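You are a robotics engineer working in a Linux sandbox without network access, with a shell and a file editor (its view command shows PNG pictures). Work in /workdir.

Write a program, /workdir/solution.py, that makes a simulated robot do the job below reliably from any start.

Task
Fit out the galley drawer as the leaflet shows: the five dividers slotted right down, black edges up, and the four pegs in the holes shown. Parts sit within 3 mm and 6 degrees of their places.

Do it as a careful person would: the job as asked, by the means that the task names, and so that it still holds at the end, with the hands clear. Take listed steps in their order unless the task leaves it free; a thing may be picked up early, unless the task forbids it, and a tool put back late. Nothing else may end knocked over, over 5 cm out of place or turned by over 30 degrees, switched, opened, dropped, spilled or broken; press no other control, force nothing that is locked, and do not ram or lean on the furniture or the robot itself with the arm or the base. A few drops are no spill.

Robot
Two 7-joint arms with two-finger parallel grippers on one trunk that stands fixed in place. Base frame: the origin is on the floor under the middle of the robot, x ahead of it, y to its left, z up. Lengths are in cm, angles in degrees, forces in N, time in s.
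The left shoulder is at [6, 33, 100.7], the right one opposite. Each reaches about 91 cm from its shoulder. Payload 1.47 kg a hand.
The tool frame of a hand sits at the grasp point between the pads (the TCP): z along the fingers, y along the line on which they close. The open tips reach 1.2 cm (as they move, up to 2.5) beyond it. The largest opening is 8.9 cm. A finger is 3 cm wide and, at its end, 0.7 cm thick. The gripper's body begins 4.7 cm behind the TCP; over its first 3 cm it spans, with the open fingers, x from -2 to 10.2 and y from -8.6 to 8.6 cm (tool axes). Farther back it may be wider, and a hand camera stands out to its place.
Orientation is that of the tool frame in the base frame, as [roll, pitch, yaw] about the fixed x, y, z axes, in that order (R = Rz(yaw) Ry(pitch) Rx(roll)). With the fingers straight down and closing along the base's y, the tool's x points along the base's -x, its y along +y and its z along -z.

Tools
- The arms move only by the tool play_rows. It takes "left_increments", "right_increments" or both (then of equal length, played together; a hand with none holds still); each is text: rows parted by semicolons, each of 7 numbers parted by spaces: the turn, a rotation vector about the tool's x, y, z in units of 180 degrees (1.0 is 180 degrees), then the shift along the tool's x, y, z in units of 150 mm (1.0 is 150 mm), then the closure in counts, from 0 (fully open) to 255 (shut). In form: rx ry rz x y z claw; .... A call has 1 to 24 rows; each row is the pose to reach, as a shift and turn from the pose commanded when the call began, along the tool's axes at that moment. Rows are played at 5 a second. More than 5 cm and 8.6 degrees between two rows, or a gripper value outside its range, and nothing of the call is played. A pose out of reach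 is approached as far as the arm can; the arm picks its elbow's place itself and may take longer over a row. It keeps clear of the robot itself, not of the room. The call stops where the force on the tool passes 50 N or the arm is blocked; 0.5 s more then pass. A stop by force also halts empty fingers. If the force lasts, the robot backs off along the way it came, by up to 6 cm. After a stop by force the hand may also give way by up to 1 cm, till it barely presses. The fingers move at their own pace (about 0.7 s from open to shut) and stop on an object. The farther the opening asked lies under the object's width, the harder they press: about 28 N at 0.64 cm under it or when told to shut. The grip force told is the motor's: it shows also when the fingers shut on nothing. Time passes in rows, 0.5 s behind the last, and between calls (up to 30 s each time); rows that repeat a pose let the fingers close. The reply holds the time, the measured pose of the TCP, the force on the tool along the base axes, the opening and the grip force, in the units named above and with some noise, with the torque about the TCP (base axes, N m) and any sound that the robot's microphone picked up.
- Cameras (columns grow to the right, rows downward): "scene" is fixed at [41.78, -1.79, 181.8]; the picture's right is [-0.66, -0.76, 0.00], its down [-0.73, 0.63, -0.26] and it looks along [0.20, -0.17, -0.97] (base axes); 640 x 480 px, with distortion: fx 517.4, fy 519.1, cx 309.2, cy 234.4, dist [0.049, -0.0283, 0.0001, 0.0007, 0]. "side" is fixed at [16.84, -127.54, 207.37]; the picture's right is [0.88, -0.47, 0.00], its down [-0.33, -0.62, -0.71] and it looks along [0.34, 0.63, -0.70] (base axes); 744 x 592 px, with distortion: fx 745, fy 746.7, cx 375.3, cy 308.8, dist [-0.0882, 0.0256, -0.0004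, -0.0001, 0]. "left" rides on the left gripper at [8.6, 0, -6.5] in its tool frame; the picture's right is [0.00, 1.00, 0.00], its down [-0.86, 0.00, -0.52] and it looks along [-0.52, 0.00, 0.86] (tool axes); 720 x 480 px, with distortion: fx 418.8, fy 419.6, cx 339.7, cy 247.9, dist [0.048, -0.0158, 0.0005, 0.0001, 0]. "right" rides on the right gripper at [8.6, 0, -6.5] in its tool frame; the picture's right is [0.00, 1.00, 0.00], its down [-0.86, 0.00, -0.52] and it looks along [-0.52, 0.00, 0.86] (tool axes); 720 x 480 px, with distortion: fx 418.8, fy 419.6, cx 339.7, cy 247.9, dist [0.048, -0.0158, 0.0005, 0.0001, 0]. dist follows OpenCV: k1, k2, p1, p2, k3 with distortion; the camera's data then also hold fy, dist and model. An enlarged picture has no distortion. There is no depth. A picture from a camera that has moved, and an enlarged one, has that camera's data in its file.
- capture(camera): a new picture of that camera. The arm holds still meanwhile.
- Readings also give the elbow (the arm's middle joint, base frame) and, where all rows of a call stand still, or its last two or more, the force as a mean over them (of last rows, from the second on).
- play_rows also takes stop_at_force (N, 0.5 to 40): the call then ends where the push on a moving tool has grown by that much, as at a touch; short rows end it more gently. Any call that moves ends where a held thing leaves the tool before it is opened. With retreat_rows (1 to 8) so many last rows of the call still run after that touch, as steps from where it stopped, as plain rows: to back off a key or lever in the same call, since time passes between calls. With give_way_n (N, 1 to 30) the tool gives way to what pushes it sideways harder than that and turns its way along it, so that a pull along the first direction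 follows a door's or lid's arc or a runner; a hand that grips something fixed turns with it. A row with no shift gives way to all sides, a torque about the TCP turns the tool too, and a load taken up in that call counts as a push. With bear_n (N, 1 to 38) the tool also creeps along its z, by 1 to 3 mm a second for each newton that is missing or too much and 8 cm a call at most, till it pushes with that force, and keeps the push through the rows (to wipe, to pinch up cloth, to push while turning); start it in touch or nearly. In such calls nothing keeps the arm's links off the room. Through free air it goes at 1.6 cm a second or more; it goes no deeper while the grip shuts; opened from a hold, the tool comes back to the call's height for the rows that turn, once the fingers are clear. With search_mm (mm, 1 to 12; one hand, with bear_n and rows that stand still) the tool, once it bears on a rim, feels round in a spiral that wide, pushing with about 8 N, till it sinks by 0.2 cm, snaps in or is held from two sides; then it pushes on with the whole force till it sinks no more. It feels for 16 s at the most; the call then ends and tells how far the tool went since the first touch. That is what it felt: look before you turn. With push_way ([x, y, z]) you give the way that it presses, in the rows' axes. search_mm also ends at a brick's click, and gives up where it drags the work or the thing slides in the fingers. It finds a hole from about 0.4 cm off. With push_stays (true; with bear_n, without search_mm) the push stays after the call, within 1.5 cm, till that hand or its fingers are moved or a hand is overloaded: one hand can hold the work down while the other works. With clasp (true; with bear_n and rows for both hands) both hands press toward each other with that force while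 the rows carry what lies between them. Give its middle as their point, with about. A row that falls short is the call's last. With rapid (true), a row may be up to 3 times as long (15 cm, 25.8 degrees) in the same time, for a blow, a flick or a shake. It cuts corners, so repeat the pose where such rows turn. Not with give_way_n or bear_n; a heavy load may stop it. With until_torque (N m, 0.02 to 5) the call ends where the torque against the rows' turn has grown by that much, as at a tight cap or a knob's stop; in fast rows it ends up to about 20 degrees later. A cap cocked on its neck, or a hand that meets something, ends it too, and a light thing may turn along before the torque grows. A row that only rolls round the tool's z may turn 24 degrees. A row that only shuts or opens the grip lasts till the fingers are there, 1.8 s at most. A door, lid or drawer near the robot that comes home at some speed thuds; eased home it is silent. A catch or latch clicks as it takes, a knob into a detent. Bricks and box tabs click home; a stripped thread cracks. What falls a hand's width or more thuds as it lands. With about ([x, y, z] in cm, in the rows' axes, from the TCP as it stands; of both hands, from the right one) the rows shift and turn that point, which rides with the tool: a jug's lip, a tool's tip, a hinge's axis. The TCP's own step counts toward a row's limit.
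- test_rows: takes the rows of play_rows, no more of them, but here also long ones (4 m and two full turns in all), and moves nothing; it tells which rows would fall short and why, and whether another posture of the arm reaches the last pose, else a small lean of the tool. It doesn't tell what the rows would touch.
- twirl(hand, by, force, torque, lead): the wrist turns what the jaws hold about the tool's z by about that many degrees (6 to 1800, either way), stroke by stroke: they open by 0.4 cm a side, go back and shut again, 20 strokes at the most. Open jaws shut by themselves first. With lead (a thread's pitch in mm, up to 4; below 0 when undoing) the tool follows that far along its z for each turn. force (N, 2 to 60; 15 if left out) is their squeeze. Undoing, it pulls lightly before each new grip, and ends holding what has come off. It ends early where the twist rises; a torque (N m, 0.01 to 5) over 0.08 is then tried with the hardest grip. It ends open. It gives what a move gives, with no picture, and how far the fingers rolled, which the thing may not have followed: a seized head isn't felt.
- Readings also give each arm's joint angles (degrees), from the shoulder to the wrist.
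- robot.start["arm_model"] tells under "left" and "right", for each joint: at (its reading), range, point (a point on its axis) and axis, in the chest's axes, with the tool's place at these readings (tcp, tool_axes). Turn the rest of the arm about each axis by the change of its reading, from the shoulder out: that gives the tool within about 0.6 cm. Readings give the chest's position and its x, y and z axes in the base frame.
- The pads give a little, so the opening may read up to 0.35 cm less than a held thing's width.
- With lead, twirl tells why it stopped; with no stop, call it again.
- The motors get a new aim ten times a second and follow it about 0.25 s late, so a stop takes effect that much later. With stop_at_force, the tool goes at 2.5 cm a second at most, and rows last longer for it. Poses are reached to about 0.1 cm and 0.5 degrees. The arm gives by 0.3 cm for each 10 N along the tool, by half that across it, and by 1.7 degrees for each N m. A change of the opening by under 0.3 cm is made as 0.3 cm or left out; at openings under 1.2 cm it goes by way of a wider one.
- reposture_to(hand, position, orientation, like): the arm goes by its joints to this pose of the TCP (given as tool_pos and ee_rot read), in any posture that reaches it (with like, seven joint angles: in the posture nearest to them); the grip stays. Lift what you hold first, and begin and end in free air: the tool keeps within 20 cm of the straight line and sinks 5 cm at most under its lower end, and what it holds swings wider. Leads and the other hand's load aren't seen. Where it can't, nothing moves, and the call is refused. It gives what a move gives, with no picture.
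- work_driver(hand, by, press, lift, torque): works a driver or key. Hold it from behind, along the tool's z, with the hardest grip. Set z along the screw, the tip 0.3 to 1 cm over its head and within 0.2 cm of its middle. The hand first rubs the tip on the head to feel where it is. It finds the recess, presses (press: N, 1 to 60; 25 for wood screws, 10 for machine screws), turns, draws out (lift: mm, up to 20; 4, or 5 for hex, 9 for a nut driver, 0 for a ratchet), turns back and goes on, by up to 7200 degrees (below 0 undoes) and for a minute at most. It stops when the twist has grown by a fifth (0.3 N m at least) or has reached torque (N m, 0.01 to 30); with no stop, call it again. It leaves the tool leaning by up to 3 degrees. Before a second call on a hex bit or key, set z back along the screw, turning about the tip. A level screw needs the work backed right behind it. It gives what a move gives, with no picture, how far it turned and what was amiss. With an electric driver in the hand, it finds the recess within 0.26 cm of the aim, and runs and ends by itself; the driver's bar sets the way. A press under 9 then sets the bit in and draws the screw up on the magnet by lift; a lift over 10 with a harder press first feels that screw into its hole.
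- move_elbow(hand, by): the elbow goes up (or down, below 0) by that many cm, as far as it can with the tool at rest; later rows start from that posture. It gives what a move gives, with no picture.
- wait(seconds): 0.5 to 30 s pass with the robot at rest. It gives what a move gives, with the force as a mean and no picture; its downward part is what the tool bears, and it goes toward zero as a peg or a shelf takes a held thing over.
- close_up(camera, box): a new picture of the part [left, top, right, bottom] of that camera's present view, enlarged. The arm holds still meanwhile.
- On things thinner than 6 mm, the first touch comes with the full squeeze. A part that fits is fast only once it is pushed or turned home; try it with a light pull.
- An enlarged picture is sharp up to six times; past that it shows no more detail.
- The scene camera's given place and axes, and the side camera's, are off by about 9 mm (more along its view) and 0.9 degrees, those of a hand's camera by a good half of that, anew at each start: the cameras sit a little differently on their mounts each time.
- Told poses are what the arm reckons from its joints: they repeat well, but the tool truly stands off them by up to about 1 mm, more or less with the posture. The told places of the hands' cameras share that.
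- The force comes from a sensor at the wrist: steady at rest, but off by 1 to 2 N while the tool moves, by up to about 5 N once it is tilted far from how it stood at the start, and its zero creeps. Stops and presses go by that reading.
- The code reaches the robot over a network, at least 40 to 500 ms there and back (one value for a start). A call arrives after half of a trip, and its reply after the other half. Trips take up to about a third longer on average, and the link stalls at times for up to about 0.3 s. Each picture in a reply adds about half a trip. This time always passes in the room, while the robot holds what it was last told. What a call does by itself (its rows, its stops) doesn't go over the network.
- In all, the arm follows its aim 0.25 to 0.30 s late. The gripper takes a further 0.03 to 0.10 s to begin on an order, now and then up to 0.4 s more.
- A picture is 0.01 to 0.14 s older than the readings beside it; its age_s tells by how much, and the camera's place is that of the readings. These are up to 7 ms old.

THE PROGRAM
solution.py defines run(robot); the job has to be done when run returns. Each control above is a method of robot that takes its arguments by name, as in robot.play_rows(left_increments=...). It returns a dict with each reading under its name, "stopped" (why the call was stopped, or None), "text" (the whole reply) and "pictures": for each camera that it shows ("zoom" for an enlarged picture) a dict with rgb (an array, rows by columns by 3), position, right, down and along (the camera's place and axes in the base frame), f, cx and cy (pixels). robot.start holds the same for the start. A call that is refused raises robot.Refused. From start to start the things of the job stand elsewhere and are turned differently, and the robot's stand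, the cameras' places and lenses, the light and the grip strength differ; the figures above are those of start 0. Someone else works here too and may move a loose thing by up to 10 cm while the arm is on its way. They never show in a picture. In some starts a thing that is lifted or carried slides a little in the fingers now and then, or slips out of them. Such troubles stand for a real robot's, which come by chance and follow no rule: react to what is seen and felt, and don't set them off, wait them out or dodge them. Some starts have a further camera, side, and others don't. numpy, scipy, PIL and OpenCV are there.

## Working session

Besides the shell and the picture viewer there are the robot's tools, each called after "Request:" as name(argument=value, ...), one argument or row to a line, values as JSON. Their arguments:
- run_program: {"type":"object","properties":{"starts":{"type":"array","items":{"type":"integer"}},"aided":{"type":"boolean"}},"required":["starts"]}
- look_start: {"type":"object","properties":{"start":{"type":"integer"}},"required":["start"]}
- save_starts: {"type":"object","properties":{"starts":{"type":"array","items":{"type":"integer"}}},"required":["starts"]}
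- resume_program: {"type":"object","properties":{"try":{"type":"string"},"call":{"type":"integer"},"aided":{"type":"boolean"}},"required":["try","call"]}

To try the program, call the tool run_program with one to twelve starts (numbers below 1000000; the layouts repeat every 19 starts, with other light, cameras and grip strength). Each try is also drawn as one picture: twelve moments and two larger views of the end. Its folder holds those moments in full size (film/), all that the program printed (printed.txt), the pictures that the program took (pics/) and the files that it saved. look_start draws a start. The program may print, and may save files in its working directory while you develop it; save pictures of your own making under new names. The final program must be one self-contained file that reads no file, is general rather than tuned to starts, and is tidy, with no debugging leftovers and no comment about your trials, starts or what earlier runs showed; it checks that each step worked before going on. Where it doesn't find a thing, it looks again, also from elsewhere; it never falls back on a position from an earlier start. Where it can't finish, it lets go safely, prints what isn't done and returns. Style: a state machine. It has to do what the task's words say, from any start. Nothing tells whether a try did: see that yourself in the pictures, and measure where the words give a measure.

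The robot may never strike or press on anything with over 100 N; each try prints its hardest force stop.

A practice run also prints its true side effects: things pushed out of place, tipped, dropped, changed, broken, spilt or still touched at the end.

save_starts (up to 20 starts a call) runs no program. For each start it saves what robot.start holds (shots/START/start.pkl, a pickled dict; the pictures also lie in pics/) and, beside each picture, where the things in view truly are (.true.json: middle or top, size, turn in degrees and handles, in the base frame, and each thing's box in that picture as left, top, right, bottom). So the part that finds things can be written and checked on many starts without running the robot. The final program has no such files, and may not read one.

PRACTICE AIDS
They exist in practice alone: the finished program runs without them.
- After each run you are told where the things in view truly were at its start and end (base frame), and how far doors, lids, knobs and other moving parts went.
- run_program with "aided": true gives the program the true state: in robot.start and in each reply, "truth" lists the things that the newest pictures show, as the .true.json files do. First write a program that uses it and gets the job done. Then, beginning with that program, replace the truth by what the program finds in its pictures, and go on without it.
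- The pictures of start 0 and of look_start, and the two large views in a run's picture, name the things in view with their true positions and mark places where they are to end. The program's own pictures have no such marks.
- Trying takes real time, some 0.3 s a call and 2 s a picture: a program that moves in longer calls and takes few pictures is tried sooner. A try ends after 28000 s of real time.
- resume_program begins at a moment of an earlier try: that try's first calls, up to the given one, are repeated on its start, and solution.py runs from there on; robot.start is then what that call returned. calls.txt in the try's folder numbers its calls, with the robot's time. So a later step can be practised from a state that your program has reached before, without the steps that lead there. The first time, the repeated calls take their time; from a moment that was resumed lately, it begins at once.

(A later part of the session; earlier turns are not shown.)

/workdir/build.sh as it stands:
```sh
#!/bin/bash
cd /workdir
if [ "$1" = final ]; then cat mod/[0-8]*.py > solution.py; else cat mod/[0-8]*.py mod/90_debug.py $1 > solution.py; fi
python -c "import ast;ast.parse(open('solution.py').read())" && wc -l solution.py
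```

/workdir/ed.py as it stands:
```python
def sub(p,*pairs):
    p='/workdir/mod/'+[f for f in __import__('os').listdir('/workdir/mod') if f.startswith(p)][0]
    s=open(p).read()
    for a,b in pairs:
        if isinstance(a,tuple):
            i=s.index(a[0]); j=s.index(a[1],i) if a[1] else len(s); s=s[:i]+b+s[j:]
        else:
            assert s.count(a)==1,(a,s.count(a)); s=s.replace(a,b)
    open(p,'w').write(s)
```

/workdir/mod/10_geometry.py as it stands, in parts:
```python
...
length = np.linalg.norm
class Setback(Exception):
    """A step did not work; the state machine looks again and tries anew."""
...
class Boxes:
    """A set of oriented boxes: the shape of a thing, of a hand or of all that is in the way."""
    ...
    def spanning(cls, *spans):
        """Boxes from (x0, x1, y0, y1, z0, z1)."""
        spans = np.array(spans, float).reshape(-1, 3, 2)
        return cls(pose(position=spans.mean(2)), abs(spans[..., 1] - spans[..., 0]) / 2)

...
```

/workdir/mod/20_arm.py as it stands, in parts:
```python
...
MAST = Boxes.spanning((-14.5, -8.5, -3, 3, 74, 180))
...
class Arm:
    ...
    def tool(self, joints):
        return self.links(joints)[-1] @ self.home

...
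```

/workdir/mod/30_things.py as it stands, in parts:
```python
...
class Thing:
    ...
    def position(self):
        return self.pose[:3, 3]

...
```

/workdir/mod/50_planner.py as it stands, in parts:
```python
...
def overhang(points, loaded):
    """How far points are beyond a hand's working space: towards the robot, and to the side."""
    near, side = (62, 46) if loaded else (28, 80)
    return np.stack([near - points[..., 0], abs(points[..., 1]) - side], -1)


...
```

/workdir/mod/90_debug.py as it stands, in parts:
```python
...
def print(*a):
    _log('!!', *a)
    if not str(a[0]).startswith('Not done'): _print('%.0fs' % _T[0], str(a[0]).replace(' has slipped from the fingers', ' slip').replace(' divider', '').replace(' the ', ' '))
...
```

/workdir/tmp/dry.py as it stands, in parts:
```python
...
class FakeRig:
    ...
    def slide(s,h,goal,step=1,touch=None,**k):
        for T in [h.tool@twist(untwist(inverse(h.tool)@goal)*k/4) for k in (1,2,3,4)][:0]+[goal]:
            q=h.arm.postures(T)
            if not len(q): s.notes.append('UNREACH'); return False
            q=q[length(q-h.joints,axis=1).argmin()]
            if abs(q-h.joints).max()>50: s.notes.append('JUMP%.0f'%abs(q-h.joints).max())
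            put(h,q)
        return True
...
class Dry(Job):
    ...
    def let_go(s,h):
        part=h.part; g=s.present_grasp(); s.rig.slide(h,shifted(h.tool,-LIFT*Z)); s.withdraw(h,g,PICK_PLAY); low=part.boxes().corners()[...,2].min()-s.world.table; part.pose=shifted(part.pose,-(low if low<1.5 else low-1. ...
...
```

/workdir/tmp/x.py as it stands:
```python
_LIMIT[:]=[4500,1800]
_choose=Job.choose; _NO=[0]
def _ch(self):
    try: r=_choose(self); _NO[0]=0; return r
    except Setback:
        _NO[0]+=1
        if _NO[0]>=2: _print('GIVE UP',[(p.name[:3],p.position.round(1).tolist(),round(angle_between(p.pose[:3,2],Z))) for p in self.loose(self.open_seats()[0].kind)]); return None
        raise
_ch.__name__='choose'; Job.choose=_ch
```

```bash
cd /workdir; cat mod/30_things.py; sed -n 1,190p mod/10_geometry.py
```

```text
# --------------------------------------------------------------------------------------- things

# Edge samples in a thing's frame. `rise` points to the side on which `channel` is higher.
Edges = namedtuple("Edges", "point along rise channel")
# A way to rest on the table: the pose over a spot of it, the tolerances of that pose, and the
# marks (x, y, z, cue, weight) by which a scan knows it, tried at these turns about the vertical.
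Stance = namedtuple("Stance", "rest play marks turns")
FLAT_PLAY = (1.5, 1.5, 0.001, 0.001, 0.001, 5)


def line(a, b, rise, channel, spacing=0.8):
    a, b = np.array(a, float), np.array(b, float)
    count = max(3, round(length(b - a) / spacing))
    along, shares = unit(b - a), np.arange(0.5, count) / count
    return [(point, along, rise, channel) for point in a + np.outer(shares, b - a)]


def ring(count):
    return spin(Z, np.arange(count) * 360 / count) @ X


def outline(span, eye, channel):
    """The silhouette of a box whose surroundings are higher in `channel`."""
    bounds, samples = np.reshape(span, (3, 2)), []
    for (i, j), (m, n) in product(((0, 1), (1, 2), (2, 0)), product((0, 1), repeat=2)):
        normals = np.eye(3)[[i, j]] * [[2 * m - 1], [2 * n - 1]]
        ends = bounds.T.copy()
        ends[:, i], ends[:, j] = bounds[i, m], bounds[j, n]
        middle, reach = ends.mean(0), (ends[1] - ends[0]) / 2
        if np.prod(normals @ (eye - middle)) < 0 and length(reach) > 0.2:
            reach *= 1 - 0.08 / length(reach)
            samples += line(middle - reach, middle + reach, normals.sum(0), channel)
    return samples


def marks(xs, ys, zs, cue, weight):
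    """A grid of marks that share `weight`."""
    points = list(product(xs, ys, zs))
    return [(*point, cue, weight / len(points)) for point in points]


class Thing:
    name = "thing"
    shape = Boxes()
    stances = ()
    alike = pose()[None]
    hides_own_edges = False
    EXCESS = 0.12   # how far its boxes may stand out beyond it

    def __init__(self, frame, play=None):
        self.pose, self.play = frame, play or self.stances[0].play
        self.agreement = None

    @property
    def position(self):
        return self.pose[:3, 3]

    def boxes(self):
        return self.shape.at(self.pose)

    def look_alikes(self):
        """Its pose, and those that a scan cannot tell from it."""
        return [self.pose]

    def screens(self, things):
        """The boxes that may hide its edges."""
        return joined({*things, self} - (set() if self.hides_own_edges else {self}))

    def freedom(self, play=None):
        """How it may stand off its supposed pose: a level pivot and the tolerances of a twist."""
        along = self.pose[:3, 0 if abs(self.pose[2, 0]) < 0.7 else 2]
        return pose(spin(Z, angle_about(Z, X, along)), self.position), np.array(play or self.play)


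def joined(things):
    return sum((thing.boxes() for thing in things), Boxes())


def table_top(height):
    return Boxes.spanning((47, 140, -100, 100, 0, height))


class Drawer(Thing):
    """Origin on the table under the box; x towards the divider end, y towards the back."""

    name = "drawer"
    hides_own_edges = True
    INNER, OUTER, FLOOR, RIM = (16, 10.8), (17.2, 12), 1.6, 6.8
    HOLES = tuple(product((-13.5, -10, -6.5), (-8, -4, 0, 4, 8)))
    CROSS_GROOVES, COMB_GROOVES = (-2, 4, 10), (-3.6, 3.6)
    shape = Boxes.spanning((-17.2, 17.2, -12, 12, 0, FLOOR), (-17.2, 17.2, 10.8, 12, FLOOR, RIM),
                           (-17.2, 17.2, -12, -10.8, FLOOR, RIM), (16, 17.2, -12, 12, FLOOR, RIM),
                           (-17.2, -16, -12, 12, FLOOR, RIM), (-18, 18, -13.5, -12, 0, 7.8),
                           (-2, 2, -14.2, -13.5, 2, 6))
    stances = [Stance(pose(), FLAT_PLAY,
                      marks((-13.5, -10, -6.5), (-8, -4, 0, 4, 8), [FLOOR], "dark", 0.5)
                      + marks(range(-15, 16, 5), [-12.75], [7.8], "dark", 0.2)
                      + marks((-14.8, -4, 5, 14.5), (-9.4, 2, 9.4), [FLOOR], "pale", 0.4)
                      + marks(range(-15, 16, 6), (-11.4, 11.4), [RIM], "pale", -0.3)
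                      + marks((-16.6, 16.6), (-8, 0, 8), [RIM], "pale", -0.2),
                      np.arange(0, 360, 2.5))]

    def edges(self, eye):
        (a, b), (outer_a, outer_b), floor, rim = self.INNER, self.OUTER, self.FLOOR, self.RIM
        samples = [((*hole, floor) + 0.5 * way, np.cross(Z, way), way, "blue")
                   for hole in self.HOLES for way in ring(8)]
        samples += line((1 - a, outer_b, rim), (a - 1, outer_b, rim), -Y, "red", 1.2)
        for s in (-1, 1):
            samples += line((1 - a, s * b, floor), (a - 1, s * b, floor), s * Y + Z, "warm", 1.2)
            samples += line((s * a, 1 - b, floor), (s * a, b - 1, floor), s * X + Z, "warm", 1.2)
            if s * eye[1] < b - 2:
                samples += line((1 - a, s * b, rim), (a - 1, s * b, rim), s * Y, "red", 1.2)
            if s * eye[0] < a - 2:
                samples += line((s * a, 1 - b, rim), (s * a, b - 1, rim), s * X, "red", 1.2)
            samples += line((s * outer_a, -b, rim), (s * outer_a, b, rim), -s * X, "red", 1.2)
        return samples


class Leaflet(Thing):
    """Origin on the table under the middle of its lower edge; x away from the reader."""

    name = "leaflet"
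    HALF_WIDTH, HEIGHT = 21, 29.7
    SHEET = pose(spin(Y, 30))
    shape = (Boxes.spanning((-0.3, 1, -21.3, 21.3, 0, 30)).at(SHEET)
             + Boxes.spanning((0, 16, -21.3, 21.3, 0, 1)))
    stances = [Stance(pose(), FLAT_PLAY, marks([0.3], range(-18, 19, 6), [0.6], "pale", 0.4)
                      + marks([-1.2], range(-18, 19, 6), [0.6], "pale", -0.4)
                      + [mark for up in (3, 8, 13) for y, weight in ((20.3, 0.2), (22.2, -0.2))
                         for mark in marks([up * 0.577], (-y, y), [up], "pale", weight)],
                      range(0, 360, 3))]

    def edges(self, eye):
        foot, head = (apply(self.SHEET, up * Z) for up in (0, self.HEIGHT))
        side = self.HALF_WIDTH * Y
        return (line(foot - side, foot + side, -head, "warm", 1.5)
                + line(foot + side, head + side, Y, "warm", 1.5)
                + line(foot - side, head - side, -Y, "warm", 1.5))


class Board(Thing):
    """The rack in which the dividers of one kind stand, one slot for each."""

    name = "parts board"
    HEIGHT = 1.8

    def __init__(self, frame, kind):
        super().__init__(frame, FLAT_PLAY)
        self.kind, half = kind, kind.HALF_LENGTH + 0.2
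        self.shape = Boxes.spanning((*kind.BOARD, 0, self.HEIGHT), *(
            (-half, half, y - 0.35, y + 0.35, 0.4, self.HEIGHT) for y in self.slots(kind)))

    @staticmethod
    def slots(kind):
        return 5 * (np.arange(kind.COUNT) - (kind.COUNT - 1) / 2)

    def holds(self, divider):
        x, y, _ = apply(inverse(self.pose), divider.position)
        return abs(x) < 1.5 and abs(y - self.slots(self.kind)).min() < 0.7

    def edges(self, eye):
        samples = outline((*self.kind.BOARD, 0, self.HEIGHT), eye, "light")
        for y, s in product(self.slots(self.kind), (-1, 1)):
            ends = [(x * self.kind.HALF_LENGTH, y + 0.35 * s, self.HEIGHT) for x in (-1, 1)]
            samples += line(*ends, s * Y, "red")
        return samples


class Shade(Thing):
    """The dark gap between a hand's pads, in the tool frame; edges in it cannot be trusted."""

    shape = Boxes.spanning((-1.3, 1.3, -1.5, 1.5, -4, 1.3))


class Part(Thing):
    """A thing to be fitted; origin in its middle, z up as it sits in the drawer."""

    LOOSE_PLAY = (0.4, 0.4, 0.4, 4, 4, 4)

    def __init__(self, frame, play=None):
        super().__init__(frame, play)
        self.seat = None

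    @property
    def upright(self):
        return self.pose[2, 2] > 0.98


def divider_stances(strips, half_length):
    xs = [x for a, b in strips for x in np.linspace(a + 0.4, b - 0.4, round((b - a) / 1.4))]
    gaps = [(b + c) / 2 for (_, b), (c, _) in zip(strips, strips[1:])]
    pattern = (marks(xs, [0], [5.4], "dark", 1)
               + marks((-half_length - 1, half_length + 1), [0], [5.4], "dark", -0.2)
               + marks(xs[::2], (-1.2, 1.2), [5.4], "dark", -0.3))
    if gaps:
        pattern += marks(gaps, [0], [5.4], "dark", -0.15)
    play = (1.5, 0.4, 0.05, 0.5, 0.1, 2)
    return [Stance(pose(position=2.9 * Z), play, pattern, range(0, 180, 2))]


class Divider(Part):
    """x along its length, z towards the black edge."""

    THICKNESS = 0.6
    ENTRY, HOVER = 5.2, 0.8
    STRIPS = NOTCHES = NOTCH_SPAN = ()
    HALF_LENGTH = 0
    LOOSE_PLAY = (0.5, 0.3, 0.3, 4, 1.5, 1.5)
    RESTS = spin(X, [0, 90, 180, 270])

    def ridge(self):
        """The ends of its highest long line; the middle of its upper face where it lies flat."""
        y, z = self.pose[2, 1:3]
        spot = np.array([0, 0.3 * np.sign(y), 2.5 * np.sign(z) * (abs(z) > 0.15)])
        return apply(self.pose, spot + np.outer((-1, 1), self.HALF_LENGTH * X))

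    def edges(self, eye):
        face, end, foot = 0.3 * np.sign(eye[1]), self.HALF_LENGTH, -1 if self.upright else -2.4
        # From the side of the foot, the wood hides all of a black strip but its near rim.
        black = sorted((1.07 * face, -1.07 * face if eye[2] > 2.5 else face))
        samples = [sample for a, b in self.STRIPS
                   for sample in outline((a, b, *black, 2.38, 2.51), eye, "red")]
        if abs(unit(eye)[1]) > 0.25:
            cuts = [(x + side, *self.NOTCH_SPAN) for x in self.NOTCHES for side in (-0.35, 0.35)]
            for x, low, high in cuts + [(-end, foot, 2.2), (end, foot, 2.2)]:
                samples += line((x, face, max(low, foot)), (x, face, high), X, "light", 0.6)
            for y in () if self.upright else (face, -face) if unit(eye)[2] < -0.3 else [face]:
                samples += line((-end, y, -2.5), (end, y, -2.5), Z, "light")
        return samples


class Cross(Divider):
    name = "cross divider"
    COUNT = 3
    HALF_LENGTH = 11.25
    NOTCHES, NOTCH_SPAN = (-3.6, 3.6), (0, 2)
    BOARD = (-12.5, 12.5, -7.5, 7.5)
    STRIPS = ((-11.25, -4.17), (-3.03, 3.03), (4.17, 11.25))
    shape = Boxes.spanning((-11.25, 11.25, -0.3, 0.3, -2.5, 2.5))
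    stances = divider_stances(STRIPS, HALF_LENGTH)
    alike = pose(spin(Z, [0, 180]))


class Comb(Divider):
    """The end at +x goes into the drawer's end wall."""

    name = "comb divider"
    COUNT = 2
    HALF_LENGTH = 10
    STRIPS = ((-10, 10),)
    NOTCHES, NOTCH_SPAN = (-8.38, -2.38, 3.62), (-2, 0)
    BOARD = (-11.5, 11.5, -11, 5)
    shape = Boxes.spanning((-10, 10, -0.3, 0.3, -2.5, 2.5))
    stances = divider_stances(STRIPS, HALF_LENGTH)

    def look_alikes(self):
        return [self.pose, self.pose @ pose(spin(Z, 180))]


def peg_stance(tilt, height, play, cue="orange"):
    axis = spin(Y, tilt) @ Z
    pattern = [(along * axis[0], aside, round(height + along * axis[2]), cue, 0.1)
               for along, aside in product((-2.5, -1.2, 0, 1.2, 2.5), (-0.3, 0.3))]
    turns = range(0, 360, 10) if tilt else [0]
    return Stance(pose(spin(Y, tilt), height * Z), play, pattern, turns)


class Peg(Part):
    """The pin is at -z."""

    name = "peg"
    COUNT = 4
    ENTRY, HOVER = 1.0, 0.4
    THICKNESS, EXCESS = 2.0, 0.5
    RESTS = spin(Y, [90, -90])
    shape = Boxes.spanning((-1, 1, -1, 1, -2.5, 3.5), (-0.5, 0.5, -0.5, 0.5, -3.5, -2.5))
    alike = pose(spin(Z, np.arange(0, 360, 15)))
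    stances = [peg_stance(0, 4.1, (0.8, 0.8, 0.6, 0.5, 0.5, 0.1)),
               peg_stance(90, 1, (1, 0.6, 0.03, 0.1, 0.3, 10)),
               peg_stance(90, 2.7, (1, 0.6, 0.1, 0.1, 1, 10))]
    # Groups of stances in which it may come to rest in or on the drawer.
    tumbles = [[peg_stance(90, 2.6, (1, 0.6, 0.1, 0.1, 1, 10), "rust")]] + [
        [peg_stance(tilt, height, (0.7, 0.7, 0.7, 14, 14, 14), "rust") for height in heights]
        for tilt, heights in ((0, (7, 11)), (25, (3.5, 5)), (50, (3, 4.5, 6.5)),
                              (72, (2, 3.5, 5, 7)), (90, (4, 6, 8)))]
    # Rims of the turned profile: radius, height, slope of the surface normal above and below.
    RIMS = ((0.73, 3.5, 90, 45), (1, 3.23, 45, 0), (1, -2.5, 0, -90), (0.5, -3.38, 0, -45),
            (0.38, -3.5, -45, -90))

    def edges(self, eye):
        samples, heading, away = [], angle_about(Z, X, eye), max(length(eye[:2]), 1e-6)
        for radius, low, high in ((1, -2.3, 3.1), (0.5, -3.35, -2.55)):
            for s in (-1, 1) if away > 1.5 else ():
                out = spin(Z, heading + s * np.degrees(np.arccos(radius / away))) @ X
                side = radius * out
                samples += line(side + low * Z, side + high * Z, -out, "orange", 0.3)
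        for (radius, z, *slopes), out in product(self.RIMS, ring(24)):
            point = radius * out + z * Z
            normals = [out * np.cos(s) + Z * np.sin(s) for s in np.radians(slopes)]
            if np.prod(normals @ (eye - point)) < 0:
                samples.append((point, np.cross(Z, out), -np.sum(normals, 0), "orange"))
        return [sample for sample in samples if not self.under_shoulder(sample[0], eye)]

    def look_alikes(self):
        end_for_end = pose(spin(Y, 180), Z)
        return [self.pose] + [self.pose @ end_for_end] * (not self.upright or self.play[4] > 1)

    def ridge(self):
        return apply(self.pose, [-2.5 * Z, 3.5 * Z]) + frame_along(self.pose[:3, 2])[:, 0]

    def stood_like(self, goal):
        """The pose with the pin's tip as at `goal`, turned just enough to stand upright."""
        lean = angle_between(self.pose[:3, 2], goal[:3, 2])
        axes = self.pose[:3, :3] if lean < 1.5 else frame_along(goal[:3, 2], self.pose[:3, 0])
        return pose(axes, apply(goal, -3.5 * Z) + 3.5 * axes[:, 2])

    @staticmethod
    def under_shoulder(point, eye):
        """Whether the body covers a point of the pin, or lies behind it."""
        if point[2] > -2.52:
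            return False
        return length((point + (eye - point) * (-2.5 - point[2]) / (eye[2] - point[2]))[:2]) < 1.1


class PegFace(Peg):
    """The rim of the end face that a peg turns to the eye: that of its head, or of its pin."""

    def edges(self, eye):
        radius, z = (0.73, 3.5) if eye[2] > 0 else (0.44, -3.45)
        return [(radius * out + z * Z, np.cross(Z, out), out, "light") for out in ring(16)]


class Seat:
    """A place in the drawer for a kind of part; `frame` is the part's pose in the drawer's."""

    PLAY = (0.15, 0.15, 0.4, 1, 1, 0.4)

    def __init__(self, kind, x, y):
        self.kind = kind
        self.frame = pose(spin(Z, 90 * (kind is Cross)), (x, y, Drawer.FLOOR + 2.5))

    def holds(self, part, drawer):
        """Whether a part sits here; it can seem lower than the floor allows, but not be so."""
        goal = drawer.pose @ self.frame
        miss = np.maximum(part.position - goal[:3, 3], (-np.inf, -np.inf, 0))
        turned = self.kind is not Peg and abs(dot(part.pose[:3, 0], goal[:3, 1])) > 0.06
        return (type(part) is self.kind and length(miss) < 0.3 and not turned
                and angle_between(part.pose[:3, 2], Z) < 5)

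    def __str__(self):
        return "{} at ({:g}, {:g}) in the drawer".format(self.kind.name, *self.frame[:2, 3])


def divider_seats():
    return ([Seat(Cross, x, 0) for x in reversed(Drawer.CROSS_GROOVES)]
            + [Seat(Comb, 6.38, y) for y in reversed(Drawer.COMB_GROOVES)])


"""Fit out the galley drawer: three cross dividers, two comb dividers, then four pegs.

Things are found by scanning pictures for their patterns, and measured by fitting their edges.
The drawer serves to calibrate the cameras. A planner chooses hands and grasps, with a handover
where no single grasp serves both ends. The job itself is the state machine in class Job.

Lengths are in cm, angles in degrees, forces in N. Poses are 4 x 4 matrices in the base frame.
"""
from collections import namedtuple
from contextlib import suppress
from functools import cache
from itertools import chain, islice, permutations, product

import cv2
import numpy as np
from scipy.ndimage import gaussian_filter1d, map_coordinates
from scipy.spatial import ConvexHull
from scipy.spatial.transform import Rotation

HANDS = ("left", "right")
OTHER = {"left": "right", "right": "left"}
SIDE = {"left": 1, "right": -1}
X, Y, Z = np.eye(3)
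inverse = np.linalg.inv
length = np.linalg.norm


class Setback(Exception):
    """A step did not work; the state machine looks again and tries anew."""

    weight = 1


class DeadEnd(Setback):
    """No plan was found; another look seldom changes that."""

    weight = 5


class Slip(Setback):
    """A part has left the fingers near `spot`."""

    def __init__(self, part, spot):
        super().__init__(f"the {part.name} has slipped from the fingers")
        self.part, self.spot = part, spot


# ------------------------------------------------------------------------------------ geometry

def unit(v):
    return v / np.maximum(length(v, axis=-1, keepdims=True), 1e-12)


def dot(a, b):
    return (a * b).sum(-1)


def times(matrix, v):
    return (matrix @ np.asarray(v)[..., None])[..., 0]


def grid(*values):
    """All combinations of the values, one a row."""
    return np.array(list(product(*values)))


def transposed(matrix):
    return np.swapaxes(matrix, -1, -2)


def spin(axis, angle):
    """Rotation matrices about unit axes; axes and angles broadcast."""
    angle = np.radians(angle)[..., None, None]
    skew = np.cross(np.eye(3), np.asarray(axis, float)[..., None, :])
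    return np.eye(3) + np.sin(angle) * skew + (1 - np.cos(angle)) * (skew @ skew)


def angle_about(axis, a, b):
    """The turn about `axis` that brings a towards b."""
    return np.degrees(np.arctan2(dot(axis, np.cross(a, b)),
                                 dot(a, b) - dot(a, axis) * dot(b, axis)))


def angle_between(a, b):
    return np.degrees(np.arccos(np.clip(dot(unit(a), unit(b)), -1, 1)))


def pose(rotation=np.eye(3), position=(0, 0, 0)):
    rotation, position = np.asarray(rotation, float), np.asarray(position, float)
    result = np.zeros(np.broadcast_shapes(rotation.shape[:-2], position.shape[:-1]) + (4, 4))
    result[..., :3, :3], result[..., :3, 3], result[..., 3, 3] = rotation, position, 1
    return result


def apply(frame, points):
    """Points of a frame in that frame's parent; for a stack of frames, one set for each."""
    origin = frame[:, None, :3, 3] if frame.ndim > 2 else frame[:3, 3]
    return np.asarray(points, float) @ transposed(frame[..., :3, :3]) + origin


def shifted(frame, by):
    return pose(position=by) @ frame


def twist(x):
    """The pose for a shift (x[:3]) and a rotation vector (x[3:]), or a stack of them."""
    return pose(spin(unit(x[..., 3:]), length(x[..., 3:], axis=-1)), x[..., :3])


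def untwist(frame):
    return np.r_[frame[:3, 3], Rotation.from_matrix(frame[:3, :3]).as_rotvec(degrees=True)]


def apart(a, b, shift, turn):
    """Whether two poses differ by more than this."""
    between = untwist(inverse(a) @ b)
    return length(between[:3]) > shift or length(between[3:]) > turn


def frame_along(axis, beside=Z):
    """Axes whose z is `axis` and whose x is as near to `beside` as can be."""
    z = unit(np.asarray(axis, float))
    y = unit(np.cross(z, beside + np.array([1e-4, 0, 2e-4])))
    return np.stack([np.cross(y, z), y, z], -1)


class Boxes:
    """A set of oriented boxes: the shape of a thing, of a hand or of all that is in the way."""

    def __init__(self, frames=np.zeros((0, 4, 4)), halves=np.zeros((0, 3))):
        self.frames, self.halves = frames, halves

    @classmethod
    def spanning(cls, *spans):
        """Boxes from (x0, x1, y0, y1, z0, z1)."""
        spans = np.array(spans, float).reshape(-1, 3, 2)
        return cls(pose(position=spans.mean(2)), abs(spans[..., 1] - spans[..., 0]) / 2)

    def __add__(self, other):
        return Boxes(np.concatenate([self.frames, other.frames]),
                     np.concatenate([self.halves, other.halves]))

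    def at(self, frame):
        return Boxes(frame @ self.frames, self.halves)

    def corners(self):
        local = grid((-1, 1), (-1, 1), (-1, 1)) * self.halves[:, None]
        return local @ transposed(self.frames[:, :3, :3]) + self.frames[:, None, :3, 3]

    def edge_points(self, count):
        pairs = [(k, k | bit) for k in range(8) for bit in (1, 2, 4) if not k & bit]
        ends = self.corners()[:, pairs]
        return np.linspace(ends[:, :, 0], ends[:, :, 1], count).reshape(-1, 3)

    def gaps(self, others, poses=np.eye(4)[None], enough=3.0):
        """For each pose of these boxes their least gap to `others`, counted up to `enough`."""
        least = np.full(len(poses), enough)
        into = inverse(others.frames)
        for first in range(0, len(poses), 500):
            frames = poses[first:first + 500, None] @ self.frames
            middles = np.tensordot(frames[..., 3], into[:, :3], (2, 2))
            away = length(np.maximum(abs(middles) - others.halves, 0), axis=-1)
            p, i, j = np.nonzero(away < length(self.halves, axis=1)[:, None] + enough)
            mine = transposed((into[j] @ frames[p, i])[:, :3, :3])
            crossed = np.cross(mine[:, :, None], np.eye(3)).reshape(-1, 9, 3)
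            axes = np.concatenate([mine, np.broadcast_to(np.eye(3), mine.shape), unit(crossed)], 1)
            split = (abs(times(axes, middles[p, i, j])) - times(abs(axes), others.halves[j])
                     - times(abs(axes @ transposed(mine)), self.halves[i]))
            split[length(axes, axis=2) < 0.5] = -np.inf
            np.minimum.at(least, first + p, split.max(1))
        return least

    def gap(self, others, enough=3.0):
        return self.gaps(others, enough=enough)[0]

    def hide(self, eye, points, shrink=0.04):
        """Which of the points lie behind a box as seen from `eye`."""
        into = inverse(self.frames)
        start = into[:, :3, :3] @ np.ascontiguousarray(points.T) + into[:, :3, 3:]
        way = times(into, np.r_[eye, 1])[:, :3, None] - start + 1e-9
        halves = np.copysign(self.halves[..., None] - shrink, way)
        enter, leave = ((-halves - start) / way).max(1), ((halves - start) / way).min(1)
        return ((enter < leave) & (leave > 0) & (leave < 1)).any(0)


POINT = Boxes.spanning(np.zeros(6))
```

```bash
cd /workdir; grep -n "table_top" mod/*.py; sed -n '/^def find_missing/,/^def read_peg/p' mod/40_vision.py; ls runs | tail -14; cat st; cat lg; cat tmp/rd
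```

```text
mod/30_things.py:79:def table_top(height):
mod/40_vision.py:490:                    and part.boxes().gap(table_top(table) + joined(things), 4.0) < 3.5
mod/50_planner.py:196:        shape = MAST + table_top(self.table) + joined(self.things(*without))
def find_missing(views, table, known, hints):
    """The parts that are not among the known things: first as they usually stand, then anyhow."""
    def missing(kind):
        return sum(type(thing) is kind for thing in things) < kind.COUNT

    things = list(known)
    for usual, family in product((True, False, False), ((Cross, Comb), (Peg,))):
        kinds = list(filter(missing, family))
        for view in views if kinds else ():
            view.explain(things)
        scan = Scan(views, table, joined(things))
        candidates = [part for part in hints if type(part) in kinds]
        for kind in kinds:
            candidates += scan.candidates(kind, kind.stances, 8)
        if Peg in kinds and not usual:
            candidates += [peg for group in Peg.tumbles for peg in scan.candidates(Peg, group, 3)]
        elif kinds and not usual:
            candidates += fallen_dividers(kinds, views, table, joined(things))
        for part in confirm(candidates, views, things):
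            if (part.agreement.views > 1 and part.agreement.share > (0.7 if usual else 0.6)
                    and part.boxes().gap(table_top(table) + joined(things), 4.0) < 3.5
                    and missing(type(part))):
                things.append(part)
    for view in views:
        view.explain([])
    for part in things[len(known):]:
        if type(part) is Peg and len(part.look_alikes()) > 1:
            settle_ends(views, part, [thing for thing in things if thing is not part])
    return things[len(known):]


def read_peg_holes(view, leaflet):
023_start80
023_start81
024_start82
024_start83
024_start84
024_start85
024_start86
024_start87
024_start88
024_start89
024_start90
024_start91
024_start92
024_start93
#!/bin/bash
# st run start from to  : state-level log
awk -v a=${3:-0} -v b=${4:-99999} '$1>=a && $1<=b' /workdir/runs/$(printf %03d $1)_start$2/log.txt | grep -E "${G:-STATE (pick|hand_over|set_down|move|insert)|missing|!!|DROP}" | sed 's/  */ /g; s/\[ /[/g; s/ \]/]/g; s/ divider//; s/ in the drawer//; s/\(missing#[0-9]* [0-9]*s\) \[\([0-9]*\)[0-9, ]*, \([0-9]*\)\]/\1 v\2-\3/; s/peg\[[^]]*\] t[01] [0-9/]*//g; s/  */ /g' | cut -c1-${W:-230}
#!/bin/bash
# lg run start pattern before after [max]
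grep -m${6:-1} -B${4:-6} -A${5:-0} -E "$3" /workdir/runs/$(printf %03d $1)_start$2/log.txt | sed 's/  */ /g; s/\[ /[/g; s/ \]/]/g' | cut -c1-${W:-210}
export OMP_NUM_THREADS=1 OPENBLAS_NUM_THREADS=1
(python tmp/dry.py 0 2 > tmp/o1 2>&1 &  python tmp/dry.py 1 2 > tmp/o2 2>&1; wait); cat tmp/o1 tmp/o2 | sort -k3,4 -k1n | sed 's/  */ /g; s/\[ /[/g; s/ \]/]/g' > tmp/o3; grep -E "FAIL|JUMP|UNREACH|Err|DRAG|SET_|ROOM" tmp/o3; echo double $(grep -c "H H" tmp/o3) single $(grep -c " H " tmp/o3) of $(wc -l < tmp/o3)
```

```bash
cd /workdir; f=runs/024_start88/log.txt; grep -n "STATE insert" $f | tail -5; n=$(grep -n "does not go down\|touched something\|not in its place\|not seen" $f | head -1 | cut -d: -f1); echo $n; sed -n "$((n-45)),$((n+6))p" $f | cut -c1-220; sed -n 225,240p runs/024_start88/calls.txt | cut -c1-200
```

```text
187: 308.3 STATE insert
199: 321.9 STATE insert
232: 381.8 STATE insert
260: 421.5 STATE insert
274: 440.4 STATE insert

225 393.4 s wait
226 393.6 s capture
227 393.9 s capture
228 394.3 s close_up
229 394.5 s close_up
230 396.3 s play_rows
231 401.8 s play_rows
232 404.3 s play_rows
233 407.9 s play_rows
234 409.1 s wait
235 409.3 s capture
236 409.6 s capture
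237 409.9 s close_up
238 410.2 s close_up
239 415.6 s play_rows
240 418.1 s reposture_tosed: invalid option -- '4'
Usage: sed [OPTION]... {script-only-if-no-other-script} [input-file]...

  -n, --quiet, --silent
                 suppress automatic printing of pattern space
      --debug
                 annotate program execution
  -e script, --expression=script
                 add the script to the commands to be executed
  -f script-file, --file=script-file
                 add the contents of script-file to the commands to be executed
  --follow-symlinks
                 follow symlinks when processing in place
  -i[SUFFIX], --in-place[=SUFFIX]
                 edit files in place (makes backup if SUFFIX supplied)
  -l N, --line-length=N
                 specify the desired line-wrap length for the 'l' command
  --posix
                 disable all GNU extensions.
  -E, -r, --regexp-extended
                 use extended regular expressions in the script
                 (for portability use POSIX -E).
  -s, --separate
                 consider files as separate rather than as a single,
                 continuous long stream.
      --sandbox
                 operate in sandbox mode (disable e/r/w commands).
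  -u, --unbuffered
                 load minimal amounts of data from the input files and flush
                 the output buffers more often
  -z, --null-data
                 separate lines by NUL characters
      --help     display this help and exit
      --version  output version information and exit

If no -e, --expression, -f, or --file option is given, then the first
non-option argument is taken as the sed script to interpret.  All
remaining arguments are names of input files; if no input files are
specified, then the standard input is read.

GNU sed home page: <https://www.gnu.org/software/sed/>.
General help using GNU software: <https://www.gnu.org/gethelp/>.
```

```bash
cd /workdir; f=runs/024_start88/log.txt; sed -n "222,275p" $f | sed 's/  */ /g; s/\[ /[/g; s/ \]/]/g' | cut -c1-220
```

```text
 364.1 fit#29 [65, 66, 67] comb 139/144/3 d=[0.13 -0.08 -0.01 0.14 -0.01 -0.]
 366.1 slide left True to [64.67 -12.97 86.14] err [-0.06 0.06 0.03] rot 0.16 F [-0.4 0.3 -0.1] w 1.99 slack 3.3
 371.2 slide left True to [66.83 -13. 79.48] err [0.13 -0.1 -0.1] rot 0.16 F [-0.4 0. 0.] w 1.99 slack 1.8
 372.3 grip left 0 -> 0.63 [0. 0.5 0.7]
 376.1 slide left True to [66.96 -13.22 86.62] err [0.03 0.09 -0.04] rot 0.14 F [0.1 0.1 -0.8] w 0.63 slack 1.3
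 376.1 STATE carry
 378.4 repose left True [68. 0. 92.] dq 1 w 0.63
 380.6 repose left True [65. 11. 99.] dq 2 w 0.63
 380.6 repose left True [65. 11. 99.] dq 2 w 0.63
 381.8 repose left True [70. 9. 88.] dq 1 w 0.63
 381.8 STATE insert
 384.1 repose right True [49. -34. 99.] dq 3 w 8.89
 386.5 repose right True [52. 8. 94.] dq 3 w 8.89
 386.5 repose right True [52. 8. 94.] dq 3 w 8.89
 388.8 fit#30 [68, 69, 70, 71] drawe 435/490/4 d=[-0.02 0.02 -0. 0. -0. -0.04]
 388.8 fit#31 [68, 69, 70, 71] comb 145/154/4 d=[-0.1 0.1 0.11 -0.5 -0.05 0.31]
 388.8 fit#32 [68, 69, 70, 71] comb 129/153/4 d=[-0.08 0.02 0.17 0.22 -0.17 0.34]
 388.8 fit#33 [68, 69, 70, 71] comb 146/154/4 d=[-0.07 -0.03 0.17 0.28 -0.12 0.12] drawe 432/476/4 d=[0.05 -0.01 -0. -0. -0. 0.03]
 392.2 slide left True to [70.08 8.77 86.67] err [0.04 -0.09 0.01] rot 0.25 F [-0.1 0.1 -0.2] w 0.63 slack 4.7
 393.4 fit#34 [72, 73, 74, 75] drawe 423/462/4 d=[-0.05 0.02 -0. -0. -0. -0.04]
 393.4 fit#35 [72, 73, 74, 75] comb 146/155/4 d=[-0.02 0.02 0.01 -0.43 -0.01 0.03]
 393.4 fit#36 [72, 73, 74, 75] comb 131/154/4 d=[-0.02 -0.07 0.04 -0.58 -0.05 0.04]
 393.4 fit#37 [72, 73, 74, 75] comb 144/154/4 d=[-0.03 -0.04 0.07 -0.08 -0.06 -0.03] drawe 422/461/4 d=[0.01 -0.01 -0. -0. -0. 0.05]
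 396.3 slide left True to [70.07 8.76 86.69] err [-0.04 0.05 -0.01] rot 0.55 F [-0.1 0. 0.3] w 0.63 slack 4.8
 404.3 STOP play_rows stopped in row 9 (left hand): the force on the tool changed by as much as was asked; the commanded pose now lies on the row's line, as far along as the tool got
 404.3 slide left False to [70.03 8.81 80.63] err [-0.01 -0.11 1.78] rot 0.71 F [0. -2.9 0.4] w 0.63 slack 5.3
 407.9 slide left True to [70.03 8.81 86.68] err [0.08 0.09 0.02] rot 0.41 F [0.1 -0.1 -13.] w 1.08 slack 4.7
 409.1 fit#38 [76, 77, 78, 79] drawe 59/464/1 d=[-0.16 -0.12 0. -0. 0. -1.15]
 409.1 fit#39 [76, 77, 78, 79] drawe 70/499/0 d=[-0.06 -0.08 0. -0. 0. -0.02]
 409.1 search [76, 77, 78, 79] None
 409.1 !! insert: the drawer is not to be seen
 409.1 STATE recover
 415.6 slide left True to [70.11 8.91 88.] err [-0.08 -0.05 -0.02] rot 0.10 F [-0.1 0.5 -13.] w 1.08 slack 4.5
 415.6 STATE carry
 418.1 repose right True [50. -33. 100.] dq 1 w 8.89
 420.4 repose right True [35. -43. 101.] dq 0 w 8.89
 420.4 repose right True [35. -43. 101.] dq 0 w 8.89
 421.5 repose left True [70. 9. 88.] dq 1 w 1.12
 421.5 STATE insert
 424.6 repose right True [50. -34. 97.] dq 6 w 8.89
 427.6 repose right True [52. 8. 94.] dq 3 w 8.89
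 427.6 repose right True [52. 8. 94.] dq 3 w 8.89
 430.1 fit#40 [80, 81, 82, 83] drawe 59/481/0 d=[-0.1 -0.21 0. -0. -0. -0.45]
 430.1 fit#41 [80, 81, 82, 83] drawe 73/500/0 d=[-0.09 -0.01 0. 0. -0. -0.4]
 430.1 search [80, 81, 82, 83] None
 430.1 !! insert: the drawer is not to be seen
 430.1 STATE recover
 435.6 slide left True to [70.09 8.77 88.] err [-0.03 -0.04 -0.05] rot 0.00 F [0.2 0.3 -13.1] w 1.12 slack 4.4
 435.6 STATE carry
 438.1 repose right True [50. -34. 98.] dq 1 w 8.89
 440.4 repose right True [35. -43. 101.] dq 0 w 8.89
 440.4 repose right True [35. -43. 101.] dq 0 w 8.89
 440.4 STATE insert
 442.7 repose right True [58. -19. 98.] dq 3 w 8.89
```

```bash
cd /workdir; cp -r mod mod_bak7; cat > solution.py <<'E'
import numpy as np
from scipy.spatial.transform import Rotation as R
def run(robot):
    s=robot.start; print(sorted(s.keys()), list(s.get('pictures',{})))
    st={'r':s}
    def show(tag):
        r=robot.capture(camera='scene')
        print(tag, st['r']['left_tool_pos'], st['r']['left_ft_force'], st['r']['left_wrist_torque'], st['r']['left_grip_width'], st['r'].get('stopped'))
        for t in r['truth']:
            if 'comb' in str(t.get('name')) or 'cross' in str(t.get('name')): print('   ', {k:v for k,v in t.items() if k not in('box','size','handles')})
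    def move(d,claw,n,**k):
        M=R.from_euler('xyz',st['r']['left_ee_rot'],degrees=True).as_matrix(); v=M.T@np.array(d,float)/15
        st['r']=robot.play_rows(left_increments=';'.join('0 0 0 %f %f %f %d'%(*(v*(i+1)/n),claw) for i in range(n)),**k)
    show('start')
    move((0,0,0),208,1); show('open')
    move((0,0,3.5),208,6); show('up')
    move((0,0,0),255,1)
    move((0,0,-3.9),255,20,stop_at_force=25); show('pressed')
E
```

```text
(no output)
```

Request:
resume_program(
  try="024_start88",
  call=232,
  aided=true,
)

```text
start 88: the program ran to its end; ended at 415 s after 8 calls; force stops 0; side effects: galley long0 is still touched; picture: runs/025_start88/film.png
truly, at the start (base frame, cm): galley drawer middle [73.5, 10.6, 77.9], turned -95.0 degrees; cross divider middle [75.8, 48.2, 76.9], turned -14.0 degrees; cross divider middle [74.6, 43.3, 76.9], turned -14.0 degrees; cross divider middle [73.3, 38.5, 76.9], turned -14.0 degrees; comb divider middle [72.0, -13.0, 76.9], turned 0.0 degrees; comb divider middle [72.0, -18.0, 76.9], turned 0.0 degrees; bowl peg middle [60.2, -37.2, 77.5], turned 104.0 degrees; bowl peg middle [55.4, -22.6, 77.5], turned -126.0 degrees; bowl peg middle [71.1, -37.2, 77.5], turned -95.0 degrees; bowl peg middle [88.2, -29.4, 77.5], turned -141.0 degrees; parts board middle [72.0, -18.5, 74.9], turned -90.0 degrees
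truly, at the end (base frame, cm): galley drawer middle [65.6, 10.6, 77.9], turned -96.0 degrees; cross divider middle [66.9, 12.5, 78.1], turned -6.0 degrees; cross divider middle [66.2, 6.5, 78.1], turned -6.0 degrees; cross divider middle [65.6, 0.6, 78.1], turned -6.0 degrees; comb divider middle [69.6, 3.8, 78.1], turned -96.0 degrees; comb divider middle [72.0, -18.1, 76.9], turned 0.0 degrees; bowl peg middle [60.2, -37.2, 77.5], turned 104.0 degrees; bowl peg middle [55.4, -22.6, 77.5], turned -126.0 degrees; bowl peg middle [71.1, -37.2, 77.5], turned -95.0 degrees; bowl peg middle [88.2, -29.4, 77.5], turned -141.0 degrees; parts board middle [72.0, -18.6, 74.9], turned -90.0 degrees; leaflet middle [105.4, 0.3, 87.3], turned -90.0 degrees; parts board middle [74.6, 43.3, 74.9], turned -104.0 degrees
now lies on the row's line, as far along as the tool got
    {'name': 'cross divider', 'centre': [66.8, 12.5, 78.1], 'yaw': -6.0, 'tilt': 0, 'foot_top_z': [75.6, 80.6]}
    {'name': 'cross divider', 'centre': [66.2, 6.5, 78.1], 'yaw': -6.0, 'tilt': 0, 'foot_top_z': [75.6, 80.6]}
    {'name': 'cross divider', 'centre': [65.6, 0.6, 78.1], 'yaw': -6.0, 'tilt': 0, 'foot_top_z': [75.6, 80.6]}
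    {'name': 'comb divider', 'centre': [69.5, 3.8, 79.2], 'yaw': -96.0, 'tilt': 2, 'foot_top_z': [76.4, 82.0]}
    {'name': 'comb divider', 'centre': [72.0, -18.1, 76.9], 'yaw': 0.0, 'tilt': 0, 'foot_top_z': [74.4, 79.4]}
open [70.04, 8.85, 82.44] [0.4, 0.4, 0.0] [-0.07, 0.05, -0.02] 1.61 None
    {'name': 'cross divider', 'centre': [66.8, 12.5, 78.1], 'yaw': -6.0, 'tilt': 0, 'foot_top_z': [75.6, 80.6]}
    {'name': 'cross divider', 'centre': [66.2, 6.5, 78.1], 'yaw': -6.0, 'tilt': 0, 'foot_top_z': [75.6, 80.6]}
    {'name': 'cross divider', 'centre': [65.6, 0.6, 78.1], 'yaw': -6.0, 'tilt': 0, 'foot_top_z': [75.6, 80.6]}
    {'name': 'comb divider', 'centre': [69.5, 3.8, 78.1], 'yaw': -96.0, 'tilt': 0, 'foot_top_z': [75.6, 80.6]}
    {'name': 'comb divider', 'centre': [72.0, -18.1, 76.9], 'yaw': 0.0, 'tilt': 0, 'foot_top_z': [74.4, 79.4]}
up [70.03, 8.83, 86.05] [0.1, 0.3, 0.4] [-0.03, 0.0, -0.01] 1.61 None
    {'name': 'cross divider', 'centre': [66.8, 12.5, 78.1], 'yaw': -6.0, 'tilt': 0, 'foot_top_z': [75.6, 80.6]}
    {'name': 'cross divider', 'centre': [66.2, 6.5, 78.1], 'yaw': -6.0, 'tilt': 0, 'foot_top_z': [75.6, 80.6]}
    {'name': 'cross divider', 'centre': [65.6, 0.6, 78.1], 'yaw': -6.0, 'tilt': 0, 'foot_top_z': [75.6, 80.6]}
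    {'name': 'comb divider', 'centre': [69.5, 3.8, 78.1], 'yaw': -96.0, 'tilt': 0, 'foot_top_z': [75.6, 80.6]}
    {'name': 'comb divider', 'centre': [72.0, -18.1, 76.9], 'yaw': 0.0, 'tilt': 0, 'foot_top_z': [74.4, 79.4]}
pressed [70.19, 8.79, 83.38] [-4.9, 2.2, 16.3] [0.18, 0.15, -0.02] 0.0 None
    {'name': 'cross divider', 'centre': [66.9, 12.5, 78.1], 'yaw': -6.0, 'tilt': 0, 'foot_top_z': [75.6, 80.6]}
    {'name': 'cross divider', 'centre': [66.2, 6.5, 78.1], 'yaw': -6.0, 'tilt': 0, 'foot_top_z': [75.6, 80.6]}
    {'name': 'cross divider', 'centre': [65.6, 0.6, 78.1], 'yaw': -6.0, 'tilt': 0, 'foot_top_z': [75.6, 80.6]}
    {'name': 'comb divider', 'centre': [69.6, 3.8, 78.1], 'yaw': -96.0, 'tilt': 1, 'foot_top_z': [75.6, 80.6]}
    {'name': 'comb divider', 'centre': [72.0, -18.1, 76.9], 'yaw': 0.0, 'tilt': 0, 'foot_top_z': [74.4, 79.4]}
```

View /workdir/runs/025_start88/film.png

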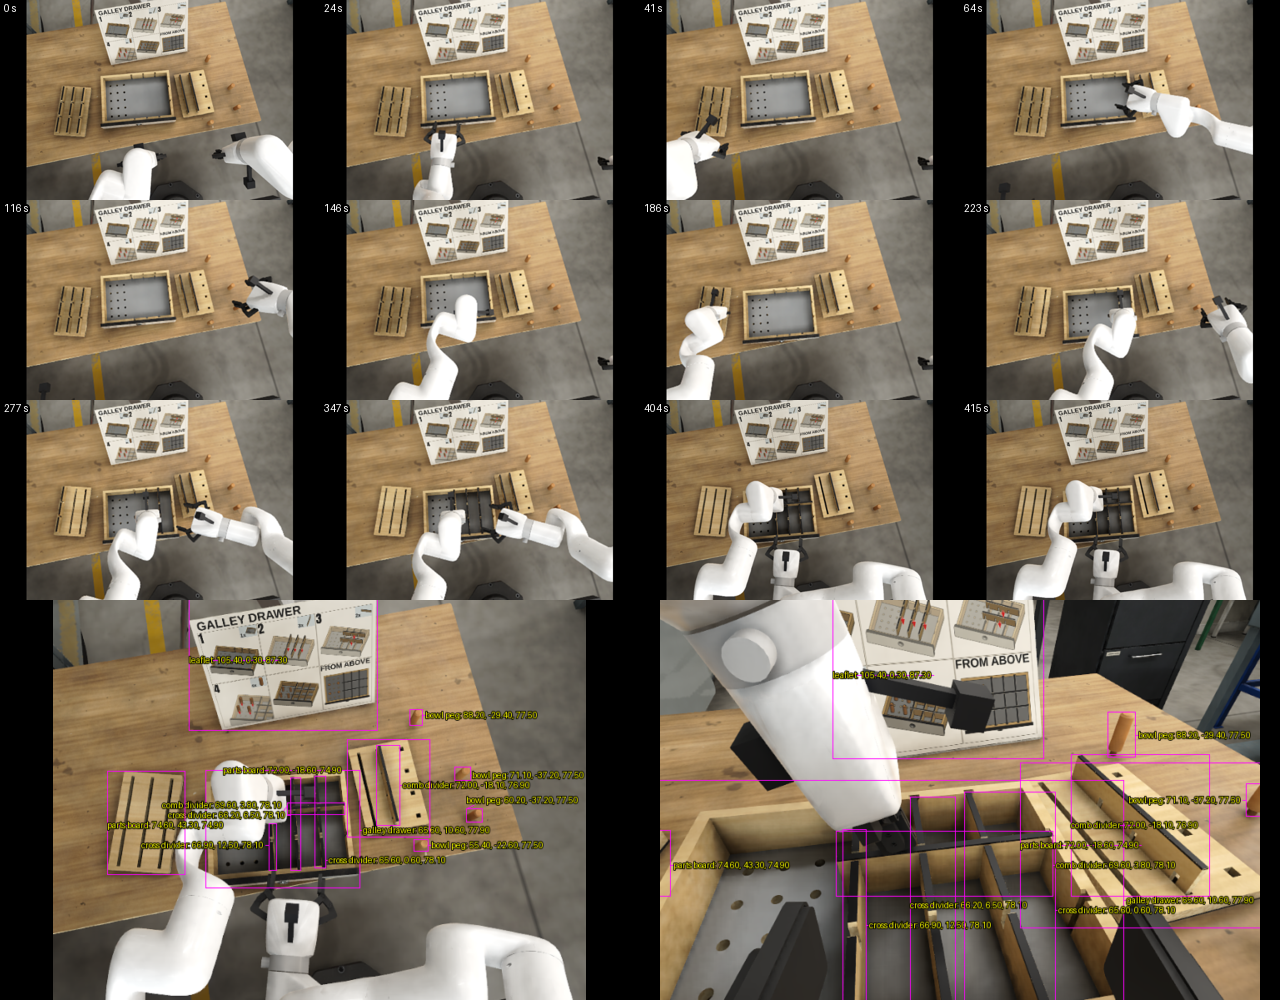

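```bash
cd /workdir; cat > tmp/e1.py <<'E'
from ed import sub
sub('20',
('MAST = Boxes.spanning((-14.5, -8.5, -3, 3, 74, 180))',
 'STAND = Boxes.spanning((-14.5, -8.5, -3, 3, 74, 180), (-40, 50, -100, 100, 0, 72))'))
sub('50',
('shape = MAST + table_top','shape = STAND + table_top'),
('and (not hand.part or overhang(hand.arm.tool(joints)[:3, 3], True).max() < 3))',
 'and overhang(hand.arm.tool(joints)[:3, 3], hand.part).max() < 3)'))
sub('30',
('    ENTRY, HOVER = 5.2, 0.8\n','    ENTRY, HOVER, ENGAGED = 5.2, 0.8, 2.2\n'),
('    ENTRY, HOVER = 1.0, 0.4\n','    ENTRY, HOVER, ENGAGED = 1.0, 0.4, 0.2\n'),
('''    """A thing to be fitted; origin in its middle, z up as it sits in the drawer."""
''','''    """A thing to be fitted; origin in its middle, z up as it sits in the drawer.

    It meets the drawer at ENTRY over its seat; from ENGAGED on, it sinks home by itself.
    """
'''))
sub('60',
('''            if part.position[2] - goal[2, 3] < 0.2:
                break
            self.rig.slide(hand, above, 0.4)
''','''            if (part.position[2] - goal[2, 3] < part.ENGAGED
                    or not self.rig.slide(hand, above, 0.4, touch=6)):
                break
'''),
('''            if not self.rig.slide(hand, goal, 0.5, touch=15):
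                break
''','''            if not self.rig.slide(hand, goal, 0.5, touch=8):
                self.let_go(hand)
                raise Setback(f"the {part.name} does not come free")
'''),
('''        if length(start[:3, 3] - planned[:3, 3]) > 1:
            return self.find_parts
''','''        if length(start[:3, 3] - planned[:3, 3]) > 1:
            raise Setback("the drawer is not where it was")
'''))
E
PYTHONPATH=. python tmp/e1.py; grep -n MAST mod/*.py tmp/dry.py dev.py; ./build.sh tmp/x.py; (bash tmp/rd > tmp/rd.out 2>&1 &) ; sleep 560; cat tmp/rd.out
```

```text
2718 solution.py
31 5 comb drawer [71.7 0.8 81.] t90 ax[0.5 -0.9 0.] | rL5c12 H ok JUMP57 m7 2s
34 5 comb table [71.9 -10.3 76.1] t88 ax[1. -0.1 0.] | *comlUc14 H ok DRAG[-0.1 -1.4] rL5c11 H ok m17 4s
62 10 comb table [72.4 -21.1 76.1] t39 ax[1. 0. 0.] | *comrUc3 ok DRAG[12. 0.6] rS2tc24 H H ok m19 3s
2 0 cros table [72. 8.7 76.5] t16 ax[1. -0. -0.] | DRAG[0. 3.] lS2c6 ok m6 5s
50 8 cros table [75.1 31.3 77.9] t41 ax[1. 0. -0.] | DRAG[2.1 2.2] lS1c5 ok m6 5s
99 16 cros table [74.5 12.2 76.1] t38 ax[1. 0.1 0.] | *crolUc2 ok DRAG[3. 0.2] lS3c12 ok m10 6s
30 5 peg drawer [68.5 -2.3 77.8] t58 ax[-0.6 0.6 0.5] | *comlL1c3 SET_DOWN lL2tc7 ok *comlL1c3 ok rest[74.7 39.2 78.3] t0 m12 50s
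double 8 single 67 of 114
```

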